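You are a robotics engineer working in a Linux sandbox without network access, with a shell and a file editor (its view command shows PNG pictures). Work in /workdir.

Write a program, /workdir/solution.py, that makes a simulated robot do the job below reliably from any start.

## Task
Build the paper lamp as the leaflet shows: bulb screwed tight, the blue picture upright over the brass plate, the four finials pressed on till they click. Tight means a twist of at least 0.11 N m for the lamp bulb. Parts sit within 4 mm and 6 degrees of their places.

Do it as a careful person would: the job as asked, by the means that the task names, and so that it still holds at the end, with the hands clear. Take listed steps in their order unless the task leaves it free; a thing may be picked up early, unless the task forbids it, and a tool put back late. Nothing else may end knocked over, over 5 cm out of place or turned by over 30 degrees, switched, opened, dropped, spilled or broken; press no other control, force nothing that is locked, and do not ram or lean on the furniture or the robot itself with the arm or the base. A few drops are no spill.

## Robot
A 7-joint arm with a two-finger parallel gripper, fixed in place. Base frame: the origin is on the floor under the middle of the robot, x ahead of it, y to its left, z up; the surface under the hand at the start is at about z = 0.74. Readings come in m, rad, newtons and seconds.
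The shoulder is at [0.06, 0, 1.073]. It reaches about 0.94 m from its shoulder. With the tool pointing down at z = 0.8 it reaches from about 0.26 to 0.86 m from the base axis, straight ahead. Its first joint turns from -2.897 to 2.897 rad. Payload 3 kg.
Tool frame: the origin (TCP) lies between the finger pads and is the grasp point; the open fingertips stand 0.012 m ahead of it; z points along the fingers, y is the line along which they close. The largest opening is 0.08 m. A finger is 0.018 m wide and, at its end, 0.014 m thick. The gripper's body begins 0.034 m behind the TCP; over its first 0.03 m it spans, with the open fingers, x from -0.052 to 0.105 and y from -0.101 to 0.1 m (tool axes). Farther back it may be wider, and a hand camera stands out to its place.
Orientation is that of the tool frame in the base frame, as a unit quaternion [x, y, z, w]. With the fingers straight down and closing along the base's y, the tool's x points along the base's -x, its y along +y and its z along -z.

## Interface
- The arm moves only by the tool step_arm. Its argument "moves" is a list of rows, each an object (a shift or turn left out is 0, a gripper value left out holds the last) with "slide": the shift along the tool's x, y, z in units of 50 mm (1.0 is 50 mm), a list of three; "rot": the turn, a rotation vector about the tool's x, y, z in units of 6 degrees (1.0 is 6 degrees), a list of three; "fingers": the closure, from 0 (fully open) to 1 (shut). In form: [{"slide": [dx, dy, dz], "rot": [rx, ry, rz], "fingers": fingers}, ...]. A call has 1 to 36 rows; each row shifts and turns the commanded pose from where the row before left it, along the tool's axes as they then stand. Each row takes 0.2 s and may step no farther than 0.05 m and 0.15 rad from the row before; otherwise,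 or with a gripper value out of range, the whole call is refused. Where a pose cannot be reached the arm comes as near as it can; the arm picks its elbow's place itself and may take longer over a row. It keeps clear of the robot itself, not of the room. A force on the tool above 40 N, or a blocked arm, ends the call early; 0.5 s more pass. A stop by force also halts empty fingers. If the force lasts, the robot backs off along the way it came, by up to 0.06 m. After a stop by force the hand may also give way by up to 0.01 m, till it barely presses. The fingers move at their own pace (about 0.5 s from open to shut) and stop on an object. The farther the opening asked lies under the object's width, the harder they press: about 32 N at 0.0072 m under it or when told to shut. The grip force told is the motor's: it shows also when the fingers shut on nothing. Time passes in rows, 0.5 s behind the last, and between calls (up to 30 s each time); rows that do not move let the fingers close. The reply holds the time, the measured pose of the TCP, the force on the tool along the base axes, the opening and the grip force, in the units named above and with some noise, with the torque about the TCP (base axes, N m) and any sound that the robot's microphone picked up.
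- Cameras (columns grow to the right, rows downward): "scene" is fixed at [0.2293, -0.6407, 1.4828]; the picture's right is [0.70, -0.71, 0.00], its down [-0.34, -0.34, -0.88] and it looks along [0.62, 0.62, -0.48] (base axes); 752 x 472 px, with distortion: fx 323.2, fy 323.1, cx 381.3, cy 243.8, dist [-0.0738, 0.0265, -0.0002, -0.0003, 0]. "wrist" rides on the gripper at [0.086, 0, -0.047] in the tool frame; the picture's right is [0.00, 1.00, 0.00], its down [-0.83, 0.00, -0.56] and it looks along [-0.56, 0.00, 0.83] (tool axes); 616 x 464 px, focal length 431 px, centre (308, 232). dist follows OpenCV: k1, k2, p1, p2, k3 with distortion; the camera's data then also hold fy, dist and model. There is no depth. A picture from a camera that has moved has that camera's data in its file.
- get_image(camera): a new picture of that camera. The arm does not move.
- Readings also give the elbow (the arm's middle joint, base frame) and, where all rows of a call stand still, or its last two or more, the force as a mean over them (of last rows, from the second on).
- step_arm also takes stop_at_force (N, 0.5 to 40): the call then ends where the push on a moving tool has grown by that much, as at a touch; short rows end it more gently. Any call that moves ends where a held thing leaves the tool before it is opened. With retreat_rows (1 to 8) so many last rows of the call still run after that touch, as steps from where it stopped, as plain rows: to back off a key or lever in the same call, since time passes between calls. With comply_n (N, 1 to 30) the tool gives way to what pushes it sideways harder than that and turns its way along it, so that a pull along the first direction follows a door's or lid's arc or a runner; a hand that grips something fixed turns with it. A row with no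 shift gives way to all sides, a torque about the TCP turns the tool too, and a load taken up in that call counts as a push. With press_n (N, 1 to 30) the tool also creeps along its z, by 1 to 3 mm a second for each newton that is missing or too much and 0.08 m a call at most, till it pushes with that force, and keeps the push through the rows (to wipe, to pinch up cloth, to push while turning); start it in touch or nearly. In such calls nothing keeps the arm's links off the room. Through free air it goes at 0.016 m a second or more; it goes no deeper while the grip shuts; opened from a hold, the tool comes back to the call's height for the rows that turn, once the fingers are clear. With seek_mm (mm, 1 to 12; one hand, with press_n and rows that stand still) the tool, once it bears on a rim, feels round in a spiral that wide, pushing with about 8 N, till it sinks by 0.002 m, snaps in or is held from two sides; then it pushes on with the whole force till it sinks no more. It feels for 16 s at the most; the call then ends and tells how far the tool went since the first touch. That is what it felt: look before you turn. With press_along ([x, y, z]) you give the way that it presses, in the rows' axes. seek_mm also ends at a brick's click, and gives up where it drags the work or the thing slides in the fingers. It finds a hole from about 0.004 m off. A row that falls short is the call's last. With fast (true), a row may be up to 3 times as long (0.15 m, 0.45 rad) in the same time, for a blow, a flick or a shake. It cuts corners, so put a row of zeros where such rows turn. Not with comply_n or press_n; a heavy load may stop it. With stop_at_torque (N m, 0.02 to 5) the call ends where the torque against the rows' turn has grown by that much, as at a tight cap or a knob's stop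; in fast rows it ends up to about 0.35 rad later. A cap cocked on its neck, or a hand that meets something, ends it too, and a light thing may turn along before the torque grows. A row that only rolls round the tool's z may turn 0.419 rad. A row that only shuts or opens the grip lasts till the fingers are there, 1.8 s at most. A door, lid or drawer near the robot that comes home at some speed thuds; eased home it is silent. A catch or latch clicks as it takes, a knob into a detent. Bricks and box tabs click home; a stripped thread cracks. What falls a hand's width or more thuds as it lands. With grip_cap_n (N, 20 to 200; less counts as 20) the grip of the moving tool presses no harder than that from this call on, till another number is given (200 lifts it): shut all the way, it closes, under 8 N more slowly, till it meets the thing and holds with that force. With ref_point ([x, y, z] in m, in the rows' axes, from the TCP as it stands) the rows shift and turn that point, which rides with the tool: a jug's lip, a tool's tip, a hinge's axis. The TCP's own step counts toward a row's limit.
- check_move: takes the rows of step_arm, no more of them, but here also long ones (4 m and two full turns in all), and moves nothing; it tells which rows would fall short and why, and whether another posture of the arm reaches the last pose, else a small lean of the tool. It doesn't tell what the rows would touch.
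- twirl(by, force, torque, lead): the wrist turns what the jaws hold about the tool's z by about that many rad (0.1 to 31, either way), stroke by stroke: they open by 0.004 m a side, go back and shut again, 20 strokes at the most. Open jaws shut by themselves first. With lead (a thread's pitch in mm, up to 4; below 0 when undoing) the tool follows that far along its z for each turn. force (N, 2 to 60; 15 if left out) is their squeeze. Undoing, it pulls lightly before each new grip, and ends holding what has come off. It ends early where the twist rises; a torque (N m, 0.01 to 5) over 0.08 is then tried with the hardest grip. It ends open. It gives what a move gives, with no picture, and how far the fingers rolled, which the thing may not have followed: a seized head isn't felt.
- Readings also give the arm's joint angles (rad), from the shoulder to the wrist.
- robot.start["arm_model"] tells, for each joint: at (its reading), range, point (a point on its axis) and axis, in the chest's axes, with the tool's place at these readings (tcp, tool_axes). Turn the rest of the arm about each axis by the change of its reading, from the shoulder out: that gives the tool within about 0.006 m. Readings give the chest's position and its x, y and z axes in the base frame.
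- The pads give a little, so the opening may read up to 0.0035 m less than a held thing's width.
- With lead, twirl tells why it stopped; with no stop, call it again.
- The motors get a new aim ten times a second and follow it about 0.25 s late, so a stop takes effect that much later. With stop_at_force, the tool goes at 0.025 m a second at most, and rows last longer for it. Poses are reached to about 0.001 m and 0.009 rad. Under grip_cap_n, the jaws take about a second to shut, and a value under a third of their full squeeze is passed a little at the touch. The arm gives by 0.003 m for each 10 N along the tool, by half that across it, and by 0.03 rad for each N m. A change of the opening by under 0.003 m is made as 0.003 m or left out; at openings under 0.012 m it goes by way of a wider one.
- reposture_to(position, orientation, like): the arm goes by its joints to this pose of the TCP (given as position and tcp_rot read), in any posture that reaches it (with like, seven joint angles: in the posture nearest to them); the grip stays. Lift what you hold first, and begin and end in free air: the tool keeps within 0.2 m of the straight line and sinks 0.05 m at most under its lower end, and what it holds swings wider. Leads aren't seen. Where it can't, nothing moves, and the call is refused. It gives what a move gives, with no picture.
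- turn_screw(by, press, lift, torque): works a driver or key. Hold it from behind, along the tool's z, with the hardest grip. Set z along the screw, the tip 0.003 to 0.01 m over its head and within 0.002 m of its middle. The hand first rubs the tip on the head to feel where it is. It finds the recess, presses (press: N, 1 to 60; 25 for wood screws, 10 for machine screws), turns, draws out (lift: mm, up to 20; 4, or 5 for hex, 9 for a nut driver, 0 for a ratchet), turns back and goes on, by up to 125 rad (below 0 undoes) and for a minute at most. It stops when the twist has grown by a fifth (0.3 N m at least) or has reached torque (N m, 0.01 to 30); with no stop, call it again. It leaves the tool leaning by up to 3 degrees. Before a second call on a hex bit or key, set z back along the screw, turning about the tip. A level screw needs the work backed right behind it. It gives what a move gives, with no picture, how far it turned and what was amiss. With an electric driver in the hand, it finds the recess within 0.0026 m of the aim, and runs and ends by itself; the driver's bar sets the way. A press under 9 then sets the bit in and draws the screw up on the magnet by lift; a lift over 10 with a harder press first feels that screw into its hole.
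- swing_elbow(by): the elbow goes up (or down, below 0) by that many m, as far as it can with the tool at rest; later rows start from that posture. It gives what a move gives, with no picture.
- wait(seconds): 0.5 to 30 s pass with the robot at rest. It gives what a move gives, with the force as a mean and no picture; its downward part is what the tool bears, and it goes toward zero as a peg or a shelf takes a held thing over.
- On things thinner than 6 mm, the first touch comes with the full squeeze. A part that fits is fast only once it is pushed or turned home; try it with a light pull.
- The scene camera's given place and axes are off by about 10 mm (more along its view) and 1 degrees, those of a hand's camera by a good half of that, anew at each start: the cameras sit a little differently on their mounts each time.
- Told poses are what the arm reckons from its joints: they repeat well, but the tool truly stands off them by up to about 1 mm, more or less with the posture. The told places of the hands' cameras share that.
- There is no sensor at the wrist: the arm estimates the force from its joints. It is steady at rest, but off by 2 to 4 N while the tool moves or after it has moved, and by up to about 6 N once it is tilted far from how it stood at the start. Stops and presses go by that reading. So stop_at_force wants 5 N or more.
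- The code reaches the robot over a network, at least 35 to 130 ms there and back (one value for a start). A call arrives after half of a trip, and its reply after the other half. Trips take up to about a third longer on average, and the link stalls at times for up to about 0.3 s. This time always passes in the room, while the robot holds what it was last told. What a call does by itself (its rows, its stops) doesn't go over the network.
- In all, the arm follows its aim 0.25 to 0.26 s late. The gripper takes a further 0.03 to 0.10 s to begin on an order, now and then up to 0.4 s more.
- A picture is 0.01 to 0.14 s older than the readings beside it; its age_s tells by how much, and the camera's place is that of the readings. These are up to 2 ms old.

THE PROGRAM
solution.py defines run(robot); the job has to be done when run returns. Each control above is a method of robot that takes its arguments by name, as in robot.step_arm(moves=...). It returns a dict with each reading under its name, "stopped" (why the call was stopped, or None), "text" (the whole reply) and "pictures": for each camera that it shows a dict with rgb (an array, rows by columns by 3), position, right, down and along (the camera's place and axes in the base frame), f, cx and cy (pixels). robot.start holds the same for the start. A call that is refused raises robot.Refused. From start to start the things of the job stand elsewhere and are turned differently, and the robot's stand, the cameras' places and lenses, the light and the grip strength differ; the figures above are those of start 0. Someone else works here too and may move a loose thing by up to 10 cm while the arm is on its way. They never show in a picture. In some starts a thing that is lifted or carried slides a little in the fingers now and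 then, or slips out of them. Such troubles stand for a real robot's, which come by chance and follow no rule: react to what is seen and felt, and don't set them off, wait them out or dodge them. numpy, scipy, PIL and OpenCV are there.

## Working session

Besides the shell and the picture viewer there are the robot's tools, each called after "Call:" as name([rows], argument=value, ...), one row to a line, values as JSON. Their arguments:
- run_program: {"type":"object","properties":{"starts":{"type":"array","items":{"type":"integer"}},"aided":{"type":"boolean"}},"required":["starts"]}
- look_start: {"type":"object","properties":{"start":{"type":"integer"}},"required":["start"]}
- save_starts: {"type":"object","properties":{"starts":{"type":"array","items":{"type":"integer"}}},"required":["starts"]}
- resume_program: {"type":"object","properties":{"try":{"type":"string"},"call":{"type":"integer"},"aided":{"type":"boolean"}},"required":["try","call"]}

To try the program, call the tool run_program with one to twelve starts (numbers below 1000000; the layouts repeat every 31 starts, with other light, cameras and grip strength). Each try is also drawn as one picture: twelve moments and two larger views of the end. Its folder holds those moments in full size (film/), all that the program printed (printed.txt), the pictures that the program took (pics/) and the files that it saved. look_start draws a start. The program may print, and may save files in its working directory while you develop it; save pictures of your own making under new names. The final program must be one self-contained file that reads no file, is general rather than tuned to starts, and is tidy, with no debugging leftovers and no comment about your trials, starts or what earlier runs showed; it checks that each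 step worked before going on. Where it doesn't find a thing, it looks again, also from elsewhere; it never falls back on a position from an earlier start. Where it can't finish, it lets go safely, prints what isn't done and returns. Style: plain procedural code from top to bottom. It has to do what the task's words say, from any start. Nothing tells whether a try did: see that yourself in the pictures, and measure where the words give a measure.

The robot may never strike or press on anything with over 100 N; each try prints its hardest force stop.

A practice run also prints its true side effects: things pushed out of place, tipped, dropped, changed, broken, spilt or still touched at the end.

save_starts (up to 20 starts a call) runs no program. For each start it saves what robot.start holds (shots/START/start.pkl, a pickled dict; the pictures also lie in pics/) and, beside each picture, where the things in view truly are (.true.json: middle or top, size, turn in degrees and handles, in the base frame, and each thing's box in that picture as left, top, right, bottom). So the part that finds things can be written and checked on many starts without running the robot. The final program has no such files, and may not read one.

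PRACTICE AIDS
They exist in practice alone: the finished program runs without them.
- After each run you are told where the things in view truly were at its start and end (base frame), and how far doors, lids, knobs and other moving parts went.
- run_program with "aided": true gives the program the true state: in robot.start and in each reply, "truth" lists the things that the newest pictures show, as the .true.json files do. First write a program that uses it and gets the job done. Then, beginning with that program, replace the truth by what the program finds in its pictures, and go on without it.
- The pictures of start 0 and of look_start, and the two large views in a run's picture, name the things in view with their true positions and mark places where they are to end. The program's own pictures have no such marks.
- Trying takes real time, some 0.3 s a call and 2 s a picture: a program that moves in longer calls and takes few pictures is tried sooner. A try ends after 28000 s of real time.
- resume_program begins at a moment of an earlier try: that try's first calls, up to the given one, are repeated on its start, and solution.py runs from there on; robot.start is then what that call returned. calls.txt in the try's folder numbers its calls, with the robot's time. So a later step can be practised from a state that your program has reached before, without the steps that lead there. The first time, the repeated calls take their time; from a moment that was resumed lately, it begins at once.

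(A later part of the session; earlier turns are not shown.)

Call:
run_program(starts=[0,2,24,27,30,20], aided=true)

```text
start 0: the program ran to its end; ended at 544 s after 343 calls; force stops 0; side effects: none; picture: runs/045_start0/film.png
truly, at the start (base frame, m): paper lamp base middle [0.605, -0.013, 0.767], turned 91.0 degrees; lamp post middle [0.7, 0.365, 0.847], turned 0.0 degrees; lamp post middle [0.7, 0.315, 0.847], turned -90.0 degrees; lamp post middle [0.7, 0.265, 0.847], turned 90.0 degrees; lamp post middle [0.7, 0.215, 0.847], turned 180.0 degrees; white lattice panel middle [0.713, -0.27, 0.825], turned -90.0 degrees; white lattice panel middle [0.663, -0.27, 0.825], turned -90.0 degrees; white lattice panel middle [0.617, -0.27, 0.825], turned -90.0 degrees; blue picture panel middle [0.563, -0.27, 0.825], turned -90.0 degrees; lamp top frame middle [0.549, 0.401, 0.769], turned -4.0 degrees; lamp bulb middle [0.487, -0.247, 0.755], turned -71.0 degrees; brass finial middle [0.454, 0.196, 0.749], turned -39.0 degrees; brass finial middle [0.567, 0.148, 0.749], turned 143.0 degrees; brass finial middle [0.68, 0.107, 0.749], turned -169.0 degrees; brass finial middle [0.488, -0.082, 0.749], turned -15.0 degrees
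truly, at the end (base frame, m): paper lamp base middle [0.605, -0.013, 0.767], turned 91.0 degrees; lamp post middle [0.665, 0.047, 0.857], turned -180.0 degrees; lamp post middle [0.545, -0.074, 0.857], turned 0.0 degrees; lamp post middle [0.604, 0.327, 0.765], turned -133.0 degrees; lamp post middle [0.666, -0.073, 0.857], turned 90.0 degrees; white lattice panel middle [0.713, -0.27, 0.825], turned -90.0 degrees; white lattice panel middle [0.663, -0.27, 0.825], turned -90.0 degrees; white lattice panel middle [0.617, -0.27, 0.825], turned -90.0 degrees; blue picture panel middle [0.563, -0.27, 0.825], turned -90.0 degrees; lamp top frame middle [0.549, 0.402, 0.769], turned -4.0 degrees; lamp bulb middle [0.605, -0.013, 0.816], turned 95.0 degrees; brass finial middle [0.454, 0.196, 0.749], turned -39.0 degrees; brass finial middle [0.567, 0.148, 0.749], turned 143.0 degrees; brass finial middle [0.595, 0.265, 0.749], turned -46.0 degrees; brass finial middle [0.605, 0.207, 0.749], turned -103.0 degrees
208 DROP post:2 yaw 149
399 Trouble: a part is not to be seen.
430 Trouble: a part is not to be seen.
456 Trouble: a part is not to be seen.
483 Trouble: a part is not to be seen.
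510 Trouble: a part is not to be seen.
538 Trouble: a part is not to be seen.
544 Not done: the post 2 is not in place; the panel 0 is not in place; the panel 1 is not in place; the panel 2 is not in place; the panel 3 is not in place; the frame is not in place; the finial 0 is not in place; the finial 1 is not in place; the finial 2 is not in place; the finial 3 is not in place; the bulb is not tight.

start 2: the program ran to its end; ended at 583 s after 390 calls; force stops 0; side effects: none; picture: runs/045_start2/film.png
truly, at the start (base frame, m): paper lamp base middle [0.614, 0.057, 0.767], turned 178.0 degrees; lamp post middle [0.75, 0.365, 0.847], turned 0.0 degrees; lamp post middle [0.75, 0.315, 0.847], turned -90.0 degrees; lamp post middle [0.75, 0.265, 0.847], turned 90.0 degrees; lamp post middle [0.75, 0.215, 0.847], turned 180.0 degrees; white lattice panel middle [0.763, -0.27, 0.825], turned -90.0 degrees; white lattice panel middle [0.713, -0.27, 0.825], turned -90.0 degrees; white lattice panel middle [0.667, -0.27, 0.825], turned -90.0 degrees; blue picture panel middle [0.613, -0.27, 0.825], turned -90.0 degrees; lamp top frame middle [0.589, 0.359, 0.769], turned 117.0 degrees; lamp bulb middle [0.736, -0.055, 0.755], turned 132.0 degrees; brass finial middle [0.829, 0.019, 0.749], turned -104.0 degrees; brass finial middle [0.481, -0.205, 0.749], turned -84.0 degrees; brass finial middle [0.802, -0.196, 0.749], turned 126.0 degrees; brass finial middle [0.643, -0.114, 0.749], turned 92.0 degrees
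truly, at the end (base frame, m): paper lamp base middle [0.614, 0.057, 0.767], turned 178.0 degrees; lamp post middle [0.555, 0.119, 0.857], turned -92.0 degrees; lamp post middle [0.676, 0.115, 0.857], turned 179.0 degrees; lamp post middle [0.672, -0.005, 0.857], turned 89.0 degrees; lamp post middle [0.778, -0.139, 0.75], turned -63.0 degrees; white lattice panel middle [0.763, -0.27, 0.825], turned -90.0 degrees; white lattice panel middle [0.713, -0.27, 0.825], turned -90.0 degrees; white lattice panel middle [0.667, -0.27, 0.825], turned -90.0 degrees; blue picture panel middle [0.613, -0.27, 0.825], turned -90.0 degrees; lamp top frame middle [0.589, 0.359, 0.769], turned 117.0 degrees; lamp bulb middle [0.614, 0.057, 0.816], turned 84.0 degrees; brass finial middle [0.538, -0.22, 0.749], turned -179.0 degrees; brass finial middle [0.802, -0.196, 0.749], turned 126.0 degrees; brass finial middle [0.524, -0.275, 0.749], turned 58.0 degrees
207 DROP post:3 yaw 141
335 Trouble: the post is not where it should be.
460 Trouble: a part is not to be seen.
487 Trouble: a part is not to be seen.
509 Trouble: a part is not to be seen.
531 Trouble: a part is not to be seen.
555 Trouble: a part is not to be seen.
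580 Trouble: a part is not to be seen.
583 Not done: the post 3 is not in place; the panel 0 is not in place; the panel 1 is not in place; the panel 2 is not in place; the panel 3 is not in place; the frame is not in place; the finial 0 is not in place; the finial 1 is not in place; the finial 2 is not in place; the finial 3 is not in place; the bulb is not tight.

start 24: the program ran to its end; ended at 461 s after 258 calls; force stops 0; side effects: none; picture: runs/045_start24/film.png
truly, at the start (base frame, m): paper lamp base middle [0.699, 0.164, 0.767], turned 39.0 degrees; lamp post middle [0.7, 0.515, 0.847], turned 0.0 degrees; lamp post middle [0.7, 0.465, 0.847], turned -90.0 degrees; lamp post middle [0.7, 0.415, 0.847], turned 90.0 degrees; lamp post middle [0.7, 0.365, 0.847], turned 180.0 degrees; white lattice panel middle [0.713, -0.12, 0.825], turned -90.0 degrees; white lattice panel middle [0.663, -0.12, 0.825], turned -90.0 degrees; white lattice panel middle [0.617, -0.12, 0.825], turned -90.0 degrees; blue picture panel middle [0.563, -0.12, 0.825], turned -90.0 degrees; lamp top frame middle [0.522, 0.572, 0.769], turned -94.0 degrees; lamp bulb middle [0.501, -0.204, 0.755], turned 9.0 degrees; brass finial middle [0.753, 0.017, 0.749], turned 18.0 degrees; brass finial middle [0.425, 0.283, 0.749], turned 115.0 degrees; brass finial middle [0.583, 0.003, 0.749], turned 121.0 degrees; brass finial middle [0.439, 0.086, 0.749], turned -1.0 degrees
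truly, at the end (base frame, m): paper lamp base middle [0.699, 0.165, 0.767], turned 39.0 degrees; lamp post middle [0.615, 0.174, 0.857], turned -51.0 degrees; lamp post middle [0.708, 0.249, 0.857], turned -141.0 degrees; lamp post middle [0.69, 0.081, 0.857], turned 39.0 degrees; lamp post middle [0.784, 0.156, 0.857], turned 129.0 degrees; white lattice panel middle [0.713, -0.12, 0.825], turned -90.0 degrees; white lattice panel middle [0.663, -0.12, 0.825], turned -90.0 degrees; white lattice panel middle [0.617, -0.12, 0.825], turned -90.0 degrees; blue picture panel middle [0.563, -0.12, 0.825], turned -90.0 degrees; lamp top frame middle [0.522, 0.572, 0.769], turned -94.0 degrees; lamp bulb middle [0.699, 0.165, 0.816], turned 124.0 degrees; brass finial middle [0.565, 0.38, 0.749], turned -31.0 degrees; brass finial middle [0.425, 0.283, 0.749], turned 115.0 degrees; brass finial middle [0.583, 0.003, 0.749], turned 121.0 degrees; brass finial middle [0.439, 0.086, 0.749], turned -1.0 degrees
213 DROP post:3 yaw 202
458 end ['bulb', 'post:3', 'post:1', 'post:2', 'post:0']
461 Not done: the panel 0 is not in place; the panel 1 is not in place; the panel 2 is not in place; the panel 3 is not in place; the frame is not in place; the finial 0 is not in place; the finial 1 is not in place; the finial 2 is not in place; the finial 3 is not in place; the bulb is not tight.

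start 27: the program ran to its end; ended at 626 s after 376 calls; force stops 0; side effects: none; picture: runs/045_start27/film.png
truly, at the start (base frame, m): paper lamp base middle [0.838, 0.08, 0.767], turned 59.0 degrees; lamp post middle [0.8, 0.415, 0.847], turned 0.0 degrees; lamp post middle [0.8, 0.365, 0.847], turned -90.0 degrees; lamp post middle [0.8, 0.315, 0.847], turned 90.0 degrees; lamp post middle [0.8, 0.265, 0.847], turned 180.0 degrees; white lattice panel middle [0.813, -0.22, 0.825], turned -90.0 degrees; white lattice panel middle [0.763, -0.22, 0.825], turned -90.0 degrees; white lattice panel middle [0.717, -0.22, 0.825], turned -90.0 degrees; blue picture panel middle [0.663, -0.22, 0.825], turned -90.0 degrees; lamp top frame middle [0.638, 0.404, 0.769], turned -143.0 degrees; lamp bulb middle [0.666, -0.064, 0.755], turned 53.0 degrees; brass finial middle [0.538, 0.196, 0.749], turned 152.0 degrees; brass finial middle [0.645, 0.02, 0.749], turned -62.0 degrees; brass finial middle [0.544, 0.024, 0.749], turned -82.0 degrees; brass finial middle [0.634, 0.12, 0.749], turned 154.0 degrees
truly, at the end (base frame, m): paper lamp base middle [0.727, 0.059, 0.767], turned 58.0 degrees; lamp post middle [0.644, 0.04, 0.857], turned -32.0 degrees; lamp post middle [0.708, 0.142, 0.857], turned -122.0 degrees; lamp post middle [0.747, -0.023, 0.857], turned 58.0 degrees; lamp post middle [0.81, 0.078, 0.857], turned 148.0 degrees; white lattice panel middle [0.813, -0.22, 0.825], turned -90.0 degrees; white lattice panel middle [0.763, -0.22, 0.825], turned -90.0 degrees; white lattice panel middle [0.717, -0.22, 0.825], turned -90.0 degrees; blue picture panel middle [0.663, -0.22, 0.825], turned -90.0 degrees; lamp top frame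 middle [0.638, 0.404, 0.769], turned -143.0 degrees; lamp bulb middle [0.727, 0.059, 0.816], turned 104.0 degrees; brass finial middle [0.538, 0.196, 0.749], turned 152.0 degrees; brass finial middle [0.686, 0.265, 0.749], turned -135.0 degrees; brass finial middle [0.544, 0.024, 0.749], turned -82.0 degrees; brass finial middle [0.601, 0.238, 0.749], turned -105.0 degrees
233 Trouble: the bulb has moved.
343 DROP post:2 yaw 287
420 Trouble: the post is not where it should be.
623 end ['bulb', 'post:3', 'post:2', 'post:1', 'post:0']
626 Not done: the panel 0 is not in place; the panel 1 is not in place; the panel 2 is not in place; the panel 3 is not in place; the frame is not in place; the finial 0 is not in place; the finial 1 is not in place; the finial 2 is not in place; the finial 3 is not in place; the bulb is not tight.

start 30: the program ran to its end; ended at 1028 s after 703 calls; force stops 0; side effects: none; picture: runs/045_start30/film.png
truly, at the start (base frame, m): paper lamp base middle [0.611, 0.192, 0.767], turned 21.0 degrees; lamp post middle [0.75, 0.465, 0.847], turned 0.0 degrees; lamp post middle [0.75, 0.415, 0.847], turned -90.0 degrees; lamp post middle [0.75, 0.365, 0.847], turned 90.0 degrees; lamp post middle [0.75, 0.315, 0.847], turned 180.0 degrees; white lattice panel middle [0.763, -0.17, 0.825], turned -90.0 degrees; white lattice panel middle [0.713, -0.17, 0.825], turned -90.0 degrees; white lattice panel middle [0.667, -0.17, 0.825], turned -90.0 degrees; blue picture panel middle [0.613, -0.17, 0.825], turned -90.0 degrees; lamp top frame middle [0.614, 0.449, 0.769], turned 51.0 degrees; lamp bulb middle [0.654, 0.006, 0.755], turned 78.0 degrees; brass finial middle [0.831, 0.171, 0.749], turned -7.0 degrees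; brass finial middle [0.465, -0.039, 0.749], turned -60.0 degrees; brass finial middle [0.477, 0.282, 0.749], turned 71.0 degrees; brass finial middle [0.588, -0.037, 0.749], turned 143.0 degrees
truly, at the end (base frame, m): paper lamp base middle [0.611, 0.192, 0.767], turned 21.0 degrees; lamp post middle [0.577, 0.115, 0.857], turned 21.0 degrees; lamp post middle [0.645, 0.27, 0.857], turned -159.0 degrees; lamp post middle [0.793, 0.342, 0.835], turned 169.0 degrees; lamp post middle [0.688, 0.158, 0.857], turned 111.0 degrees; white lattice panel middle [0.763, -0.17, 0.825], turned -90.0 degrees; white lattice panel middle [0.713, -0.17, 0.825], turned -90.0 degrees; white lattice panel middle [0.667, -0.17, 0.825], turned -90.0 degrees; blue picture panel middle [0.613, -0.17, 0.825], turned -90.0 degrees; lamp top frame middle [0.614, 0.449, 0.769], turned 51.0 degrees; lamp bulb middle [0.611, 0.192, 0.816], turned 86.0 degrees; brass finial middle [0.534, -0.138, 0.749], turned 74.0 degrees; brass finial middle [0.465, -0.039, 0.749], turned -60.0 degrees; brass finial middle [0.477, 0.282, 0.749], turned 71.0 degrees; brass finial middle [0.588, -0.037, 0.749], turned 143.0 degrees; paper lamp leaflet middle [1.014, 0.189, 0.873], turned -91.0 degrees
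205 DROP post:1 yaw 275
288 Trouble: the post has moved.
387 Trouble: the fingers did not get hold of the post.
473 Trouble: the fingers did not get hold of the post.
527 Trouble: the fingers did not get hold of the post.
572 Trouble: the fingers did not get hold of the post.
622 Trouble: the fingers did not get hold of the post.
675 Trouble: the fingers did not get hold of the post.
756 Trouble: the fingers did not get hold of the post.
811 Trouble: the fingers did not get hold of the post.
865 Trouble: the fingers did not get hold of the post.
922 Trouble: the fingers did not get hold of the post.
972 Trouble: the fingers did not get hold of the post.
1025 Trouble: the fingers did not get hold of the post.
1028 Not done: the post 1 is not in place; the panel 0 is not in place; the panel 1 is not in place; the panel 2 is not in place; the panel 3 is not in place; the frame is not in place; the finial 0 is not in place; the finial 1 is not in place; the finial 2 is not in place; the finial 3 is not in place; the bulb is not tight.

start 20: the program ran to its end; ended at 510 s after 301 calls; force stops 0; side effects: none; picture: runs/045_start20/film.png
truly, at the start (base frame, m): paper lamp base middle [0.714, 0.198, 0.767], turned -92.0 degrees; lamp post middle [0.75, 0.465, 0.847], turned 0.0 degrees; lamp post middle [0.75, 0.415, 0.847], turned -90.0 degrees; lamp post middle [0.75, 0.365, 0.847], turned 90.0 degrees; lamp post middle [0.75, 0.315, 0.847], turned 180.0 degrees; white lattice panel middle [0.763, -0.17, 0.825], turned -90.0 degrees; white lattice panel middle [0.713, -0.17, 0.825], turned -90.0 degrees; white lattice panel middle [0.667, -0.17, 0.825], turned -90.0 degrees; blue picture panel middle [0.613, -0.17, 0.825], turned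 -90.0 degrees; lamp top frame middle [0.629, 0.498, 0.769], turned 174.0 degrees; lamp bulb middle [0.485, -0.019, 0.755], turned -24.0 degrees; brass finial middle [0.537, 0.224, 0.749], turned 173.0 degrees; brass finial middle [0.595, 0.219, 0.749], turned -51.0 degrees; brass finial middle [0.663, -0.004, 0.749], turned -79.0 degrees; brass finial middle [0.509, 0.288, 0.749], turned -76.0 degrees
truly, at the end (base frame, m): paper lamp base middle [0.704, 0.172, 0.767], turned -84.0 degrees; lamp post middle [0.65, 0.107, 0.857], turned 6.0 degrees; lamp post middle [0.638, 0.226, 0.857], turned -84.0 degrees; lamp post middle [0.769, 0.118, 0.857], turned 96.0 degrees; lamp post middle [0.757, 0.238, 0.857], turned -174.0 degrees; white lattice panel middle [0.763, -0.17, 0.825], turned -90.0 degrees; white lattice panel middle [0.713, -0.17, 0.825], turned -90.0 degrees; white lattice panel middle [0.667, -0.17, 0.825], turned -90.0 degrees; blue picture panel middle [0.613, -0.17, 0.825], turned -90.0 degrees; lamp top frame middle [0.629, 0.498, 0.769], turned 174.0 degrees; lamp bulb middle [0.704, 0.172, 0.816], turned 120.0 degrees; brass finial middle [0.537, 0.224, 0.749], turned 173.0 degrees; brass finial middle [0.548, 0.31, 0.749], turned 75.0 degrees; brass finial middle [0.663, -0.004, 0.749], turned -79.0 degrees; brass finial middle [0.484, 0.283, 0.749], turned -166.0 degrees
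288 DROP post:2 yaw 183
507 end ['bulb', 'post:0', 'post:1', 'post:2', 'post:3']
510 Not done: the panel 0 is not in place; the panel 1 is not in place; the panel 2 is not in place; the panel 3 is not in place; the frame is not in place; the finial 0 is not in place; the finial 1 is not in place; the finial 2 is not in place; the finial 3 is not in place; the bulb is not tight.
```

```bash
cd /workdir; ls; wc -l src/*.py solution.py; ls runs | tail -20
```

```text
dev
pics
runs
shots
solution.py
src
src_020
src_024
src_025
src_027
src_031
src_033
src_old
start0
   168 src/00_head.py
   137 src/10_plan.py
   147 src/20_move.py
   277 src/30_see.py
   232 src/40_stock.py
   375 src/50_handle.py
   323 src/60_job.py
  1739 solution.py
  3398 total
035_start519
035_start520
035_start523
035_start525
035_start526
036_start526
037_start526
038_start526
039_start526
040_start526
041_start173
042_start186
043_start526
044_start173
045_start0
045_start2
045_start20
045_start24
045_start27
045_start30
```

```bash
cd /workdir; cat src/00_head.py src/10_plan.py
```

```text
"""Builds the paper lamp: bulb, four posts, three lattice panels, the picture, the top frame, four finials.

Every pose is a 4 x 4 matrix in the robot's base frame; lengths are in metres and angles in radians.
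"""
from contextlib import suppress

import cv2
import numpy as np
from scipy import ndimage
from scipy.spatial.transform import Rotation

X, Y, Z = np.eye(3)
DEG = np.pi / 180
QUARTER = np.pi / 2
TABLE = 0.74
POSTS, PANELS, FINIALS = ([f"{kind}:{index}" for index in range(4)] for kind in ("post", "panel", "finial"))
PARTS = ["bulb", *POSTS, *PANELS, "frame", *FINIALS]

STATE = {}    # the robot, its last reply, the commanded pose and what the hand holds
ARM = {}      # the arm's joint axes and limits
CAMERA = {}   # the wrist camera's mount, the error of that mount and the colour cast
WORLD = {}    # name -> pose of everything on the table; a name is a kind, or "kind:number"
HOMES = {}    # name -> the pose from which a thing was last taken, or where it was last seen
BUILT = {}    # name -> pose relative to the lamp's base, for the parts that are in place
MISSES = []   # the tool poses at which a grip has failed
DICE = np.random.default_rng(0)     # varies the plan when a step is tried again


class Trouble(Exception):
    """A step did not come off; it may be tried again after a new look."""


class NoWay(Trouble):
    """The arm cannot get to a pose without meeting something."""


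# ---------------------------------------------------------------- poses

def unit(v):
    return v / np.maximum(np.linalg.norm(v, axis=-1, keepdims=True), 1e-12)


def pose_of(rotation, place):
    pose = np.eye(4)
    pose[:3, :3], pose[:3, 3] = rotation, place
    return pose


def shift(v):
    return pose_of(np.eye(3), v)


def turn(v):
    return pose_of(Rotation.from_rotvec(v).as_matrix(), 0)


def upright(x, y, z, yaw):
    return shift((x, y, z)) @ turn(Z * yaw)


def invert(pose):
    return pose_of(pose[:3, :3].T, -pose[:3, :3].T @ pose[:3, 3])


def apply(pose, points):
    return np.asarray(points) @ pose[:3, :3].T + pose[:3, 3]


def yaw_of(pose):
    return np.arctan2(pose[1, 0], pose[0, 0])


def heading(yaw):
    return np.array([np.cos(yaw), np.sin(yaw), 0])


def wrap(angle, period=2 * np.pi):
    return (angle + period / 2) % period - period / 2


def apart(a, b):
    return np.linalg.norm(a[:3, 3] - b[:3, 3])


def angle_between(a, b):
    return Rotation.from_matrix(a[:3, :3].T @ b[:3, :3]).magnitude()


def from_above(place, yaw, pitch=0.0):
    """Fingers down and the camera behind them as seen along yaw; pitch swings the fingers ahead."""
    return upright(*place, yaw) @ turn(Y * (np.pi - pitch))


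def kind_of(name):
    return name.split(":")[0]


# ---------------------------------------------------------------- the kit

def solid(colour, profile, sides=32, stretch=(1, 1), at=(0, 0)):
    """A body with a regular section round z, from its profile of (height, radius) in millimetres."""
    angles = (np.arange(sides + 1) + 0.5) * 2 * np.pi / sides
    ring = np.stack([np.cos(angles), np.sin(angles)], 1) * stretch / np.cos(np.pi / sides)
    return colour, np.array([[(*(radius * point + at), height) for point in ring] for height, radius in profile]) / 1000


def cuboid(colour, half_x, half_y, low, high, at=(0, 0)):
    return solid(colour, [(low, 0), (low, 1), (high, 1), (high, 0)], 4, (half_x, half_y), at)


CORNERS = np.array([(-1, -1), (1, -1), (1, 1), (-1, 1)])
GLOBE = [(47 - 19 * np.cos(angle), 19 * np.sin(angle)) for angle in np.linspace(62, 180, 11) * DEG]

# The base, the racks and the block have their origin on top, a post where its shoulder rests, the others
# at their bottom. The brass plate and the face of a panel look along -y; a post's grooves open to +x and +y.
SOLIDS = {
    "base": [cuboid("dark", 80, 80, -30, 0), solid("white", [(0, 16.2), (21, 16.2), (21, 0)]),
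             *(cuboid("black", 6.4, 6.4, -0.1, 0, 60 * corner) for corner in CORNERS)],
    "post": [cuboid("dark", 10, 10, 0, 160), solid("wood", [(160, 4), (178, 4), (183, 1.75), (183, 0)]),
             cuboid("wood", 6, 6, -16, 0)],
    "panel": [cuboid("wood", 54, 2.5, 0, 158)],
    "frame": [solid("dark", [(6, 46), (0, 46), (0, 75), (12, 75), (12, 46), (6, 46)], 4), cuboid("dark", 72, 7, 46, 58),
              cuboid("dark", 6, 6, 12, 46, (58, 0)), cuboid("dark", 6, 6, 12, 46, (-58, 0))],
    "finial": [solid("brass", [(0, 0), (0, 9), (13.5, 9), (16.5, 6.3), (21.5, 8.7), (26, 7.7), (30.5, 3), (33.5, 0)])],
    "bulb": [solid("white", [(19, 9), *GLOBE]), solid("steel", [(0, 0), (0, 6), (2, 8.3), (19, 8.3)])],
    "post rack": [cuboid("wood", 22.5, 100, -24, 0)],
    "panel rack": [cuboid("wood", 67.5, 95, -28, 0)],
    "block": [cuboid("wood", 25, 25, -24, 0)],
    "leaflet": [cuboid("white", 211, 2, 0, 300)],
    "table": [cuboid("table", 2000, 2000, -200, 0)],
    "unseen": [cuboid("table", 500, 1000, 0, 265)],     # stands for all things until they have been seen
    "lamp": [cuboid("table", 92, 92, 0, 265)],          # stands for the finished lamp when planning ahead
}
SHAPES = {kind: [((grid.max((0, 1)) + grid.min((0, 1))) / 2, np.ptp(grid, axis=(0, 1)) / 2) for _, grid in solids]
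          for kind, solids in SOLIDS.items()}
SLOTS = (-0.075, -0.025, 0.025, 0.075)
CARRIES = {"base": BUILT, "post rack": {name: shift((0, y, 0)) for name, y in zip(POSTS, SLOTS)},
           "panel rack": {name: shift((0, y, -0.022)) for name, y in zip(PANELS, SLOTS)}}

# The hand without its fingers, as boxes (centre, half sizes): body (two), flange, knob, cable, plug, camera and stalk.
HAND = [((0, 0, -0.052), (0.021, 0.102, 0.018)), ((0, 0, -0.085), (0.03, 0.098, 0.017)),
        ((0, 0, -0.16), (0.046, 0.032, 0.06)), ((0, -0.06, -0.125), (0.027, 0.03, 0.025)),
        ((0, 0.066, -0.11), (0.012, 0.03, 0.012)), ((-0.04, 0, -0.067), (0.013, 0.018, 0.023)),
        ((0.092, 0, -0.057), (0.019, 0.017, 0.02)), ((0.055, 0, -0.075), (0.03, 0.007, 0.02))]
# The last two links as balls (centre, radius), from the middle of the wrist: y is the axis of joint 6, z that of joint 5 or 7.
FOREARM = np.array([(0, 30, 0, 54), (0, 80, 0, 52), (0, 88, -40, 46), (0, 88, -80, 42), (0, 78, -125, 40), (0, 50, -175, 48),
                    (0, 0, -220, 62), (0, 0, -275, 62), (0, 0, -330, 62)]) / 1000
WRIST = np.array([(0, 0, 0, 50), (-44, 0, 0, 50), (-88, 0, -37, 47), (-88, 0, 0, 47), (-88, 0, 40, 47), (-88, 0, 80, 47)]) / 1000


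def with_parts(name, pose):
    """The poses of a thing and of the parts that it carries, by name."""
    return {name: pose, **{part: pose @ seat for part, seat in CARRIES.get(name, {}).items()}}


def forget(name):
    """Takes a thing, and what it carries, off the table as it is known."""
    if name in WORLD:
        HOMES[name] = WORLD[name]
    for part in with_parts(name, np.eye(4)):
        WORLD.pop(part, None)


def finger_shape(opening):
    return [box for side in (1, -1) for box in (((0, side * (opening / 2 + 0.007), 0), (0.009, 0.007, 0.012)),
                                                ((0, side * (opening / 2 + 0.012), -0.023), (0.0105, 0.012, 0.011)))]


# ---------------------------------------------------------------- reach and clearance

def load_arm(start):
    model, chest = start["arm_model"], pose_of(np.array(start["chest axes"]).T, start["chest position"])
    tool = Rotation.from_matrix(np.array(model["tool_axes"]).T).as_matrix()
    ARM.update(at=np.array(model["at"]), limits=np.array(model["range"]), points=apply(chest, model["point"]),
               axes=unit(np.array(model["axis"]) @ chest[:3, :3].T), tool=chest @ pose_of(tool, model["tcp"]))


def forward(joints):
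    """The tool poses, joint places and joint axes for rows of joint angles."""
    moved, points, axes = np.tile(np.eye(4), (len(joints), 1, 1)), [], []
    for axis, point, angle in zip(ARM["axes"], ARM["points"], (joints - ARM["at"]).T[..., None, None]):
        points.append(moved[:, :3, :3] @ point + moved[:, :3, 3])
        axes.append(moved[:, :3, :3] @ axis)
        cross = np.cross(np.eye(3), axis)
        moved[:, :3, :3] = moved[:, :3, :3] @ (np.eye(3) + np.sin(angle) * cross + (1 - np.cos(angle)) * (cross @ cross))
        moved[:, :3, 3] = points[-1] - moved[:, :3, :3] @ point
    return moved @ ARM["tool"], np.stack(points, 1), np.stack(axes, 1)


def inverse(poses, joints, rounds=12, relax=False):
    """Joint angles for tool poses, from the given ones on; relax also brings the elbow upright."""
    low, high = ARM["limits"].T
    for count in range(rounds):
        tool, points, axes = forward(joints)
        swing = Rotation.from_matrix(poses[:, :3, :3] @ tool[:, :3, :3].transpose(0, 2, 1)).as_rotvec()
        error = np.hstack([poses[:, :3, 3] - tool[:, :3, 3], 0.3 * swing])[..., None]
        rate = np.concatenate([np.cross(axes, tool[:, None, :3, 3] - points), 0.3 * axes], 2)
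        pull = (joints * [0, 0, -0.3, 0, -0.05, 0, 0] * (relax and count < rounds - 5))[..., None]
        step = pull + rate @ np.linalg.solve(rate.transpose(0, 2, 1) @ rate + 2e-4 * np.eye(6),
                                             error - rate.transpose(0, 2, 1) @ pull)
        joints = joints + step[..., 0] * np.minimum(1, 0.5 / (np.abs(step).max(1) + 1e-9))
        joints[:, :6] = np.clip(joints[:, :6], low[:6], high[:6])
    return joints, np.linalg.norm(error[..., 0], axis=1)


def postures(paths):
    """For paths of tool poses (count, length, 4, 4): the best joint angles along each, and their cost."""
    low, high = ARM["limits"].T
    twists = (0, 1.5, -1.5)
    poses = np.concatenate([paths] * len(twists))
    joints = np.tile([0, 0.3, 0, 2.0, 0, 0.8, 0], (len(poses), 1))
    joints[:, 0] = np.arctan2(poses[:, 0, 1, 3], poses[:, 0, 0, 3])
    joints[:, 4] = np.repeat(twists, len(paths))
    off = forward(joints)[0][:, :3, :3].transpose(0, 2, 1) @ poses[:, 0, :3, :3]
    joints[:, 6] = np.arctan2(off[:, 1, 0] - off[:, 0, 1], off[:, 0, 0] + off[:, 1, 1])
    joints, worst = inverse(poses[:, 0], joints, 26, relax=True)
    middle = (low[6] + high[6]) / 2
    joints[:, 6] = middle + wrap(joints[:, 6] - middle)
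    along = [joints]
    for index in range(1, paths.shape[1]):
        joints, error = inverse(poses[:, index], joints, 9)
        along.append(joints)
        worst = np.maximum(worst, error)
    along = np.stack(along, 1)
    room = np.minimum(along - low, high - along).min((1, 2))
    room = np.minimum(room, along[..., 3].min(1) - 0.53)      # the elbow is straight at about 0.47
    room = np.minimum(room, 1 - np.abs(along[..., 2]).max(1))       # and should stay above the arm
    cost = 0.1 * np.abs(along[:, 0, [2, 4]]).sum(1) + 0.3 * np.ptp(along, axis=1).max(1) + 2 * np.maximum(0.45 - room, 0)
    cost = np.where((worst < 0.001) & (room > 0.1), cost, np.inf).reshape(len(twists), -1)
    best, each = cost.argmin(0), np.arange(len(paths))
    return along[best * len(paths) + each], cost[best, each]


def boxes_of(shape, poses):
    """The poses (..., boxes, 4, 4) and half sizes of a shape's boxes."""
    return poses[..., None, :, :] @ np.array([shift(centre) for centre, _ in shape]), np.array([half for _, half in shape])


def world_boxes(skip=()):
    parts = [boxes_of(SHAPES[kind_of(name)], pose) for name, pose in WORLD.items() if name not in skip]
    return np.concatenate([part[0] for part in parts]), np.concatenate([part[1] for part in parts])


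def gaps(poses, halves, skip):
    """For boxes (count, boxes, 4, 4): how far each stays from the things on the table (5 cm at most)."""
    fixed, sizes = world_boxes(skip)
    centres = np.einsum("oji,nboj->nboi", fixed[:, :3, :3], poses[:, :, None, :3, 3] - fixed[:, :3, 3])
    rough = np.linalg.norm(np.maximum(np.abs(centres) - sizes, 0), axis=-1) - np.linalg.norm(halves, axis=1)[:, None]
    index, box, other = np.nonzero(rough < 0.05)
    own = (fixed[other, :3, :3].transpose(0, 2, 1) @ poses[index, box, :3, :3]).transpose(0, 2, 1)
    crossed = unit(np.cross(own[:, :, None], np.eye(3)).reshape(-1, 9, 3) + 1e-7 * X)
    axes = np.concatenate([np.broadcast_to(np.eye(3), own.shape), own, crossed], 1)
    spaces = (np.abs(axes @ centres[index, box, other, :, None]) - np.abs(axes) @ sizes[other, :, None]
              - np.abs(axes @ own.transpose(0, 2, 1)) @ halves[box, :, None])
    result = np.full(poses.shape[:2], 0.05)
    np.minimum.at(result, (index, box), spaces.max((1, 2)))
    return result


def hand_gap(tools, opening, skip=(), load=None):
    """The clearance of the hand, and of a load (name, pose in the hand). Fingers may come closer than the rest."""
    gap = gaps(*boxes_of(finger_shape(opening) + HAND, tools), skip)
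    gap = np.minimum(5 * gap[:, :4].min(1), gap[:, 4:].min(1))
    if load:
        gap = np.minimum(gap, gaps(*boxes_of(SHAPES[kind_of(load[0])], tools @ load[1]), skip).min(1))
    return gap


def distances(points, names):
    """How far each point (..., 3) lies from the nearest of some things."""
    poses, halves = world_boxes([name for name in WORLD if name not in names])
    local = np.einsum("bji,...bj->...bi", poses[:, :3, :3], points[..., None, :] - poses[:, :3, 3])
    return np.linalg.norm(np.maximum(np.abs(local) - halves, 0), axis=-1).min(-1)


def arm_gap(joints, skip=()):
    """The clearance of the forearm and the wrist; it counts for less, as their shape is known less well."""
    _, points, axes = forward(joints)
    centres = [points[:, None, 5] + balls[:, :3] @ np.stack([np.cross(axes[:, 5], along), axes[:, 5], along], 1)
               for balls, along in ((FOREARM, axes[:, 4]), (WRIST, axes[:, 6]))]
    return 0.8 * (distances(np.hstack(centres), set(WORLD) - set(skip)) - np.r_[FOREARM[:, 3], WRIST[:, 3]]).min(1)


def rate_paths(paths, opening, skip=(), load=None):
    """The joint angles and a cost for each path of tool poses; the cost is infinite if it is blocked or out of reach."""
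    paths = np.array(paths)
    gap = hand_gap(paths.reshape(-1, 4, 4), opening, skip, load).reshape(paths.shape[:2]).min(1)
    joints, cost = np.zeros(paths.shape[:2] + (7,)), np.full(len(paths), np.inf)
    free = np.flatnonzero(gap > 0.003)
    if len(free):
        joints[free], cost[free] = postures(paths[free])
        gap[free] = np.minimum(gap[free], arm_gap(joints[free].reshape(-1, 7), skip).reshape(len(free), -1).min(1))
    cost += 60 * np.maximum(0.015 - gap, 0) + 0.2 * STATE["attempt"] * DICE.random(len(paths))
    return joints, np.where(gap > 0.003, cost, np.inf)


def best_path(paths, penalties, opening, skip=(), load=None):
    """The index of the best of several paths, and the joint angles along it."""
    joints, cost = rate_paths(paths, opening, skip, load)
    best = int(np.argmin(cost + penalties))
    if np.isinf(cost[best]):
        raise NoWay("the hand has no free way")
    return best, joints[best]
```

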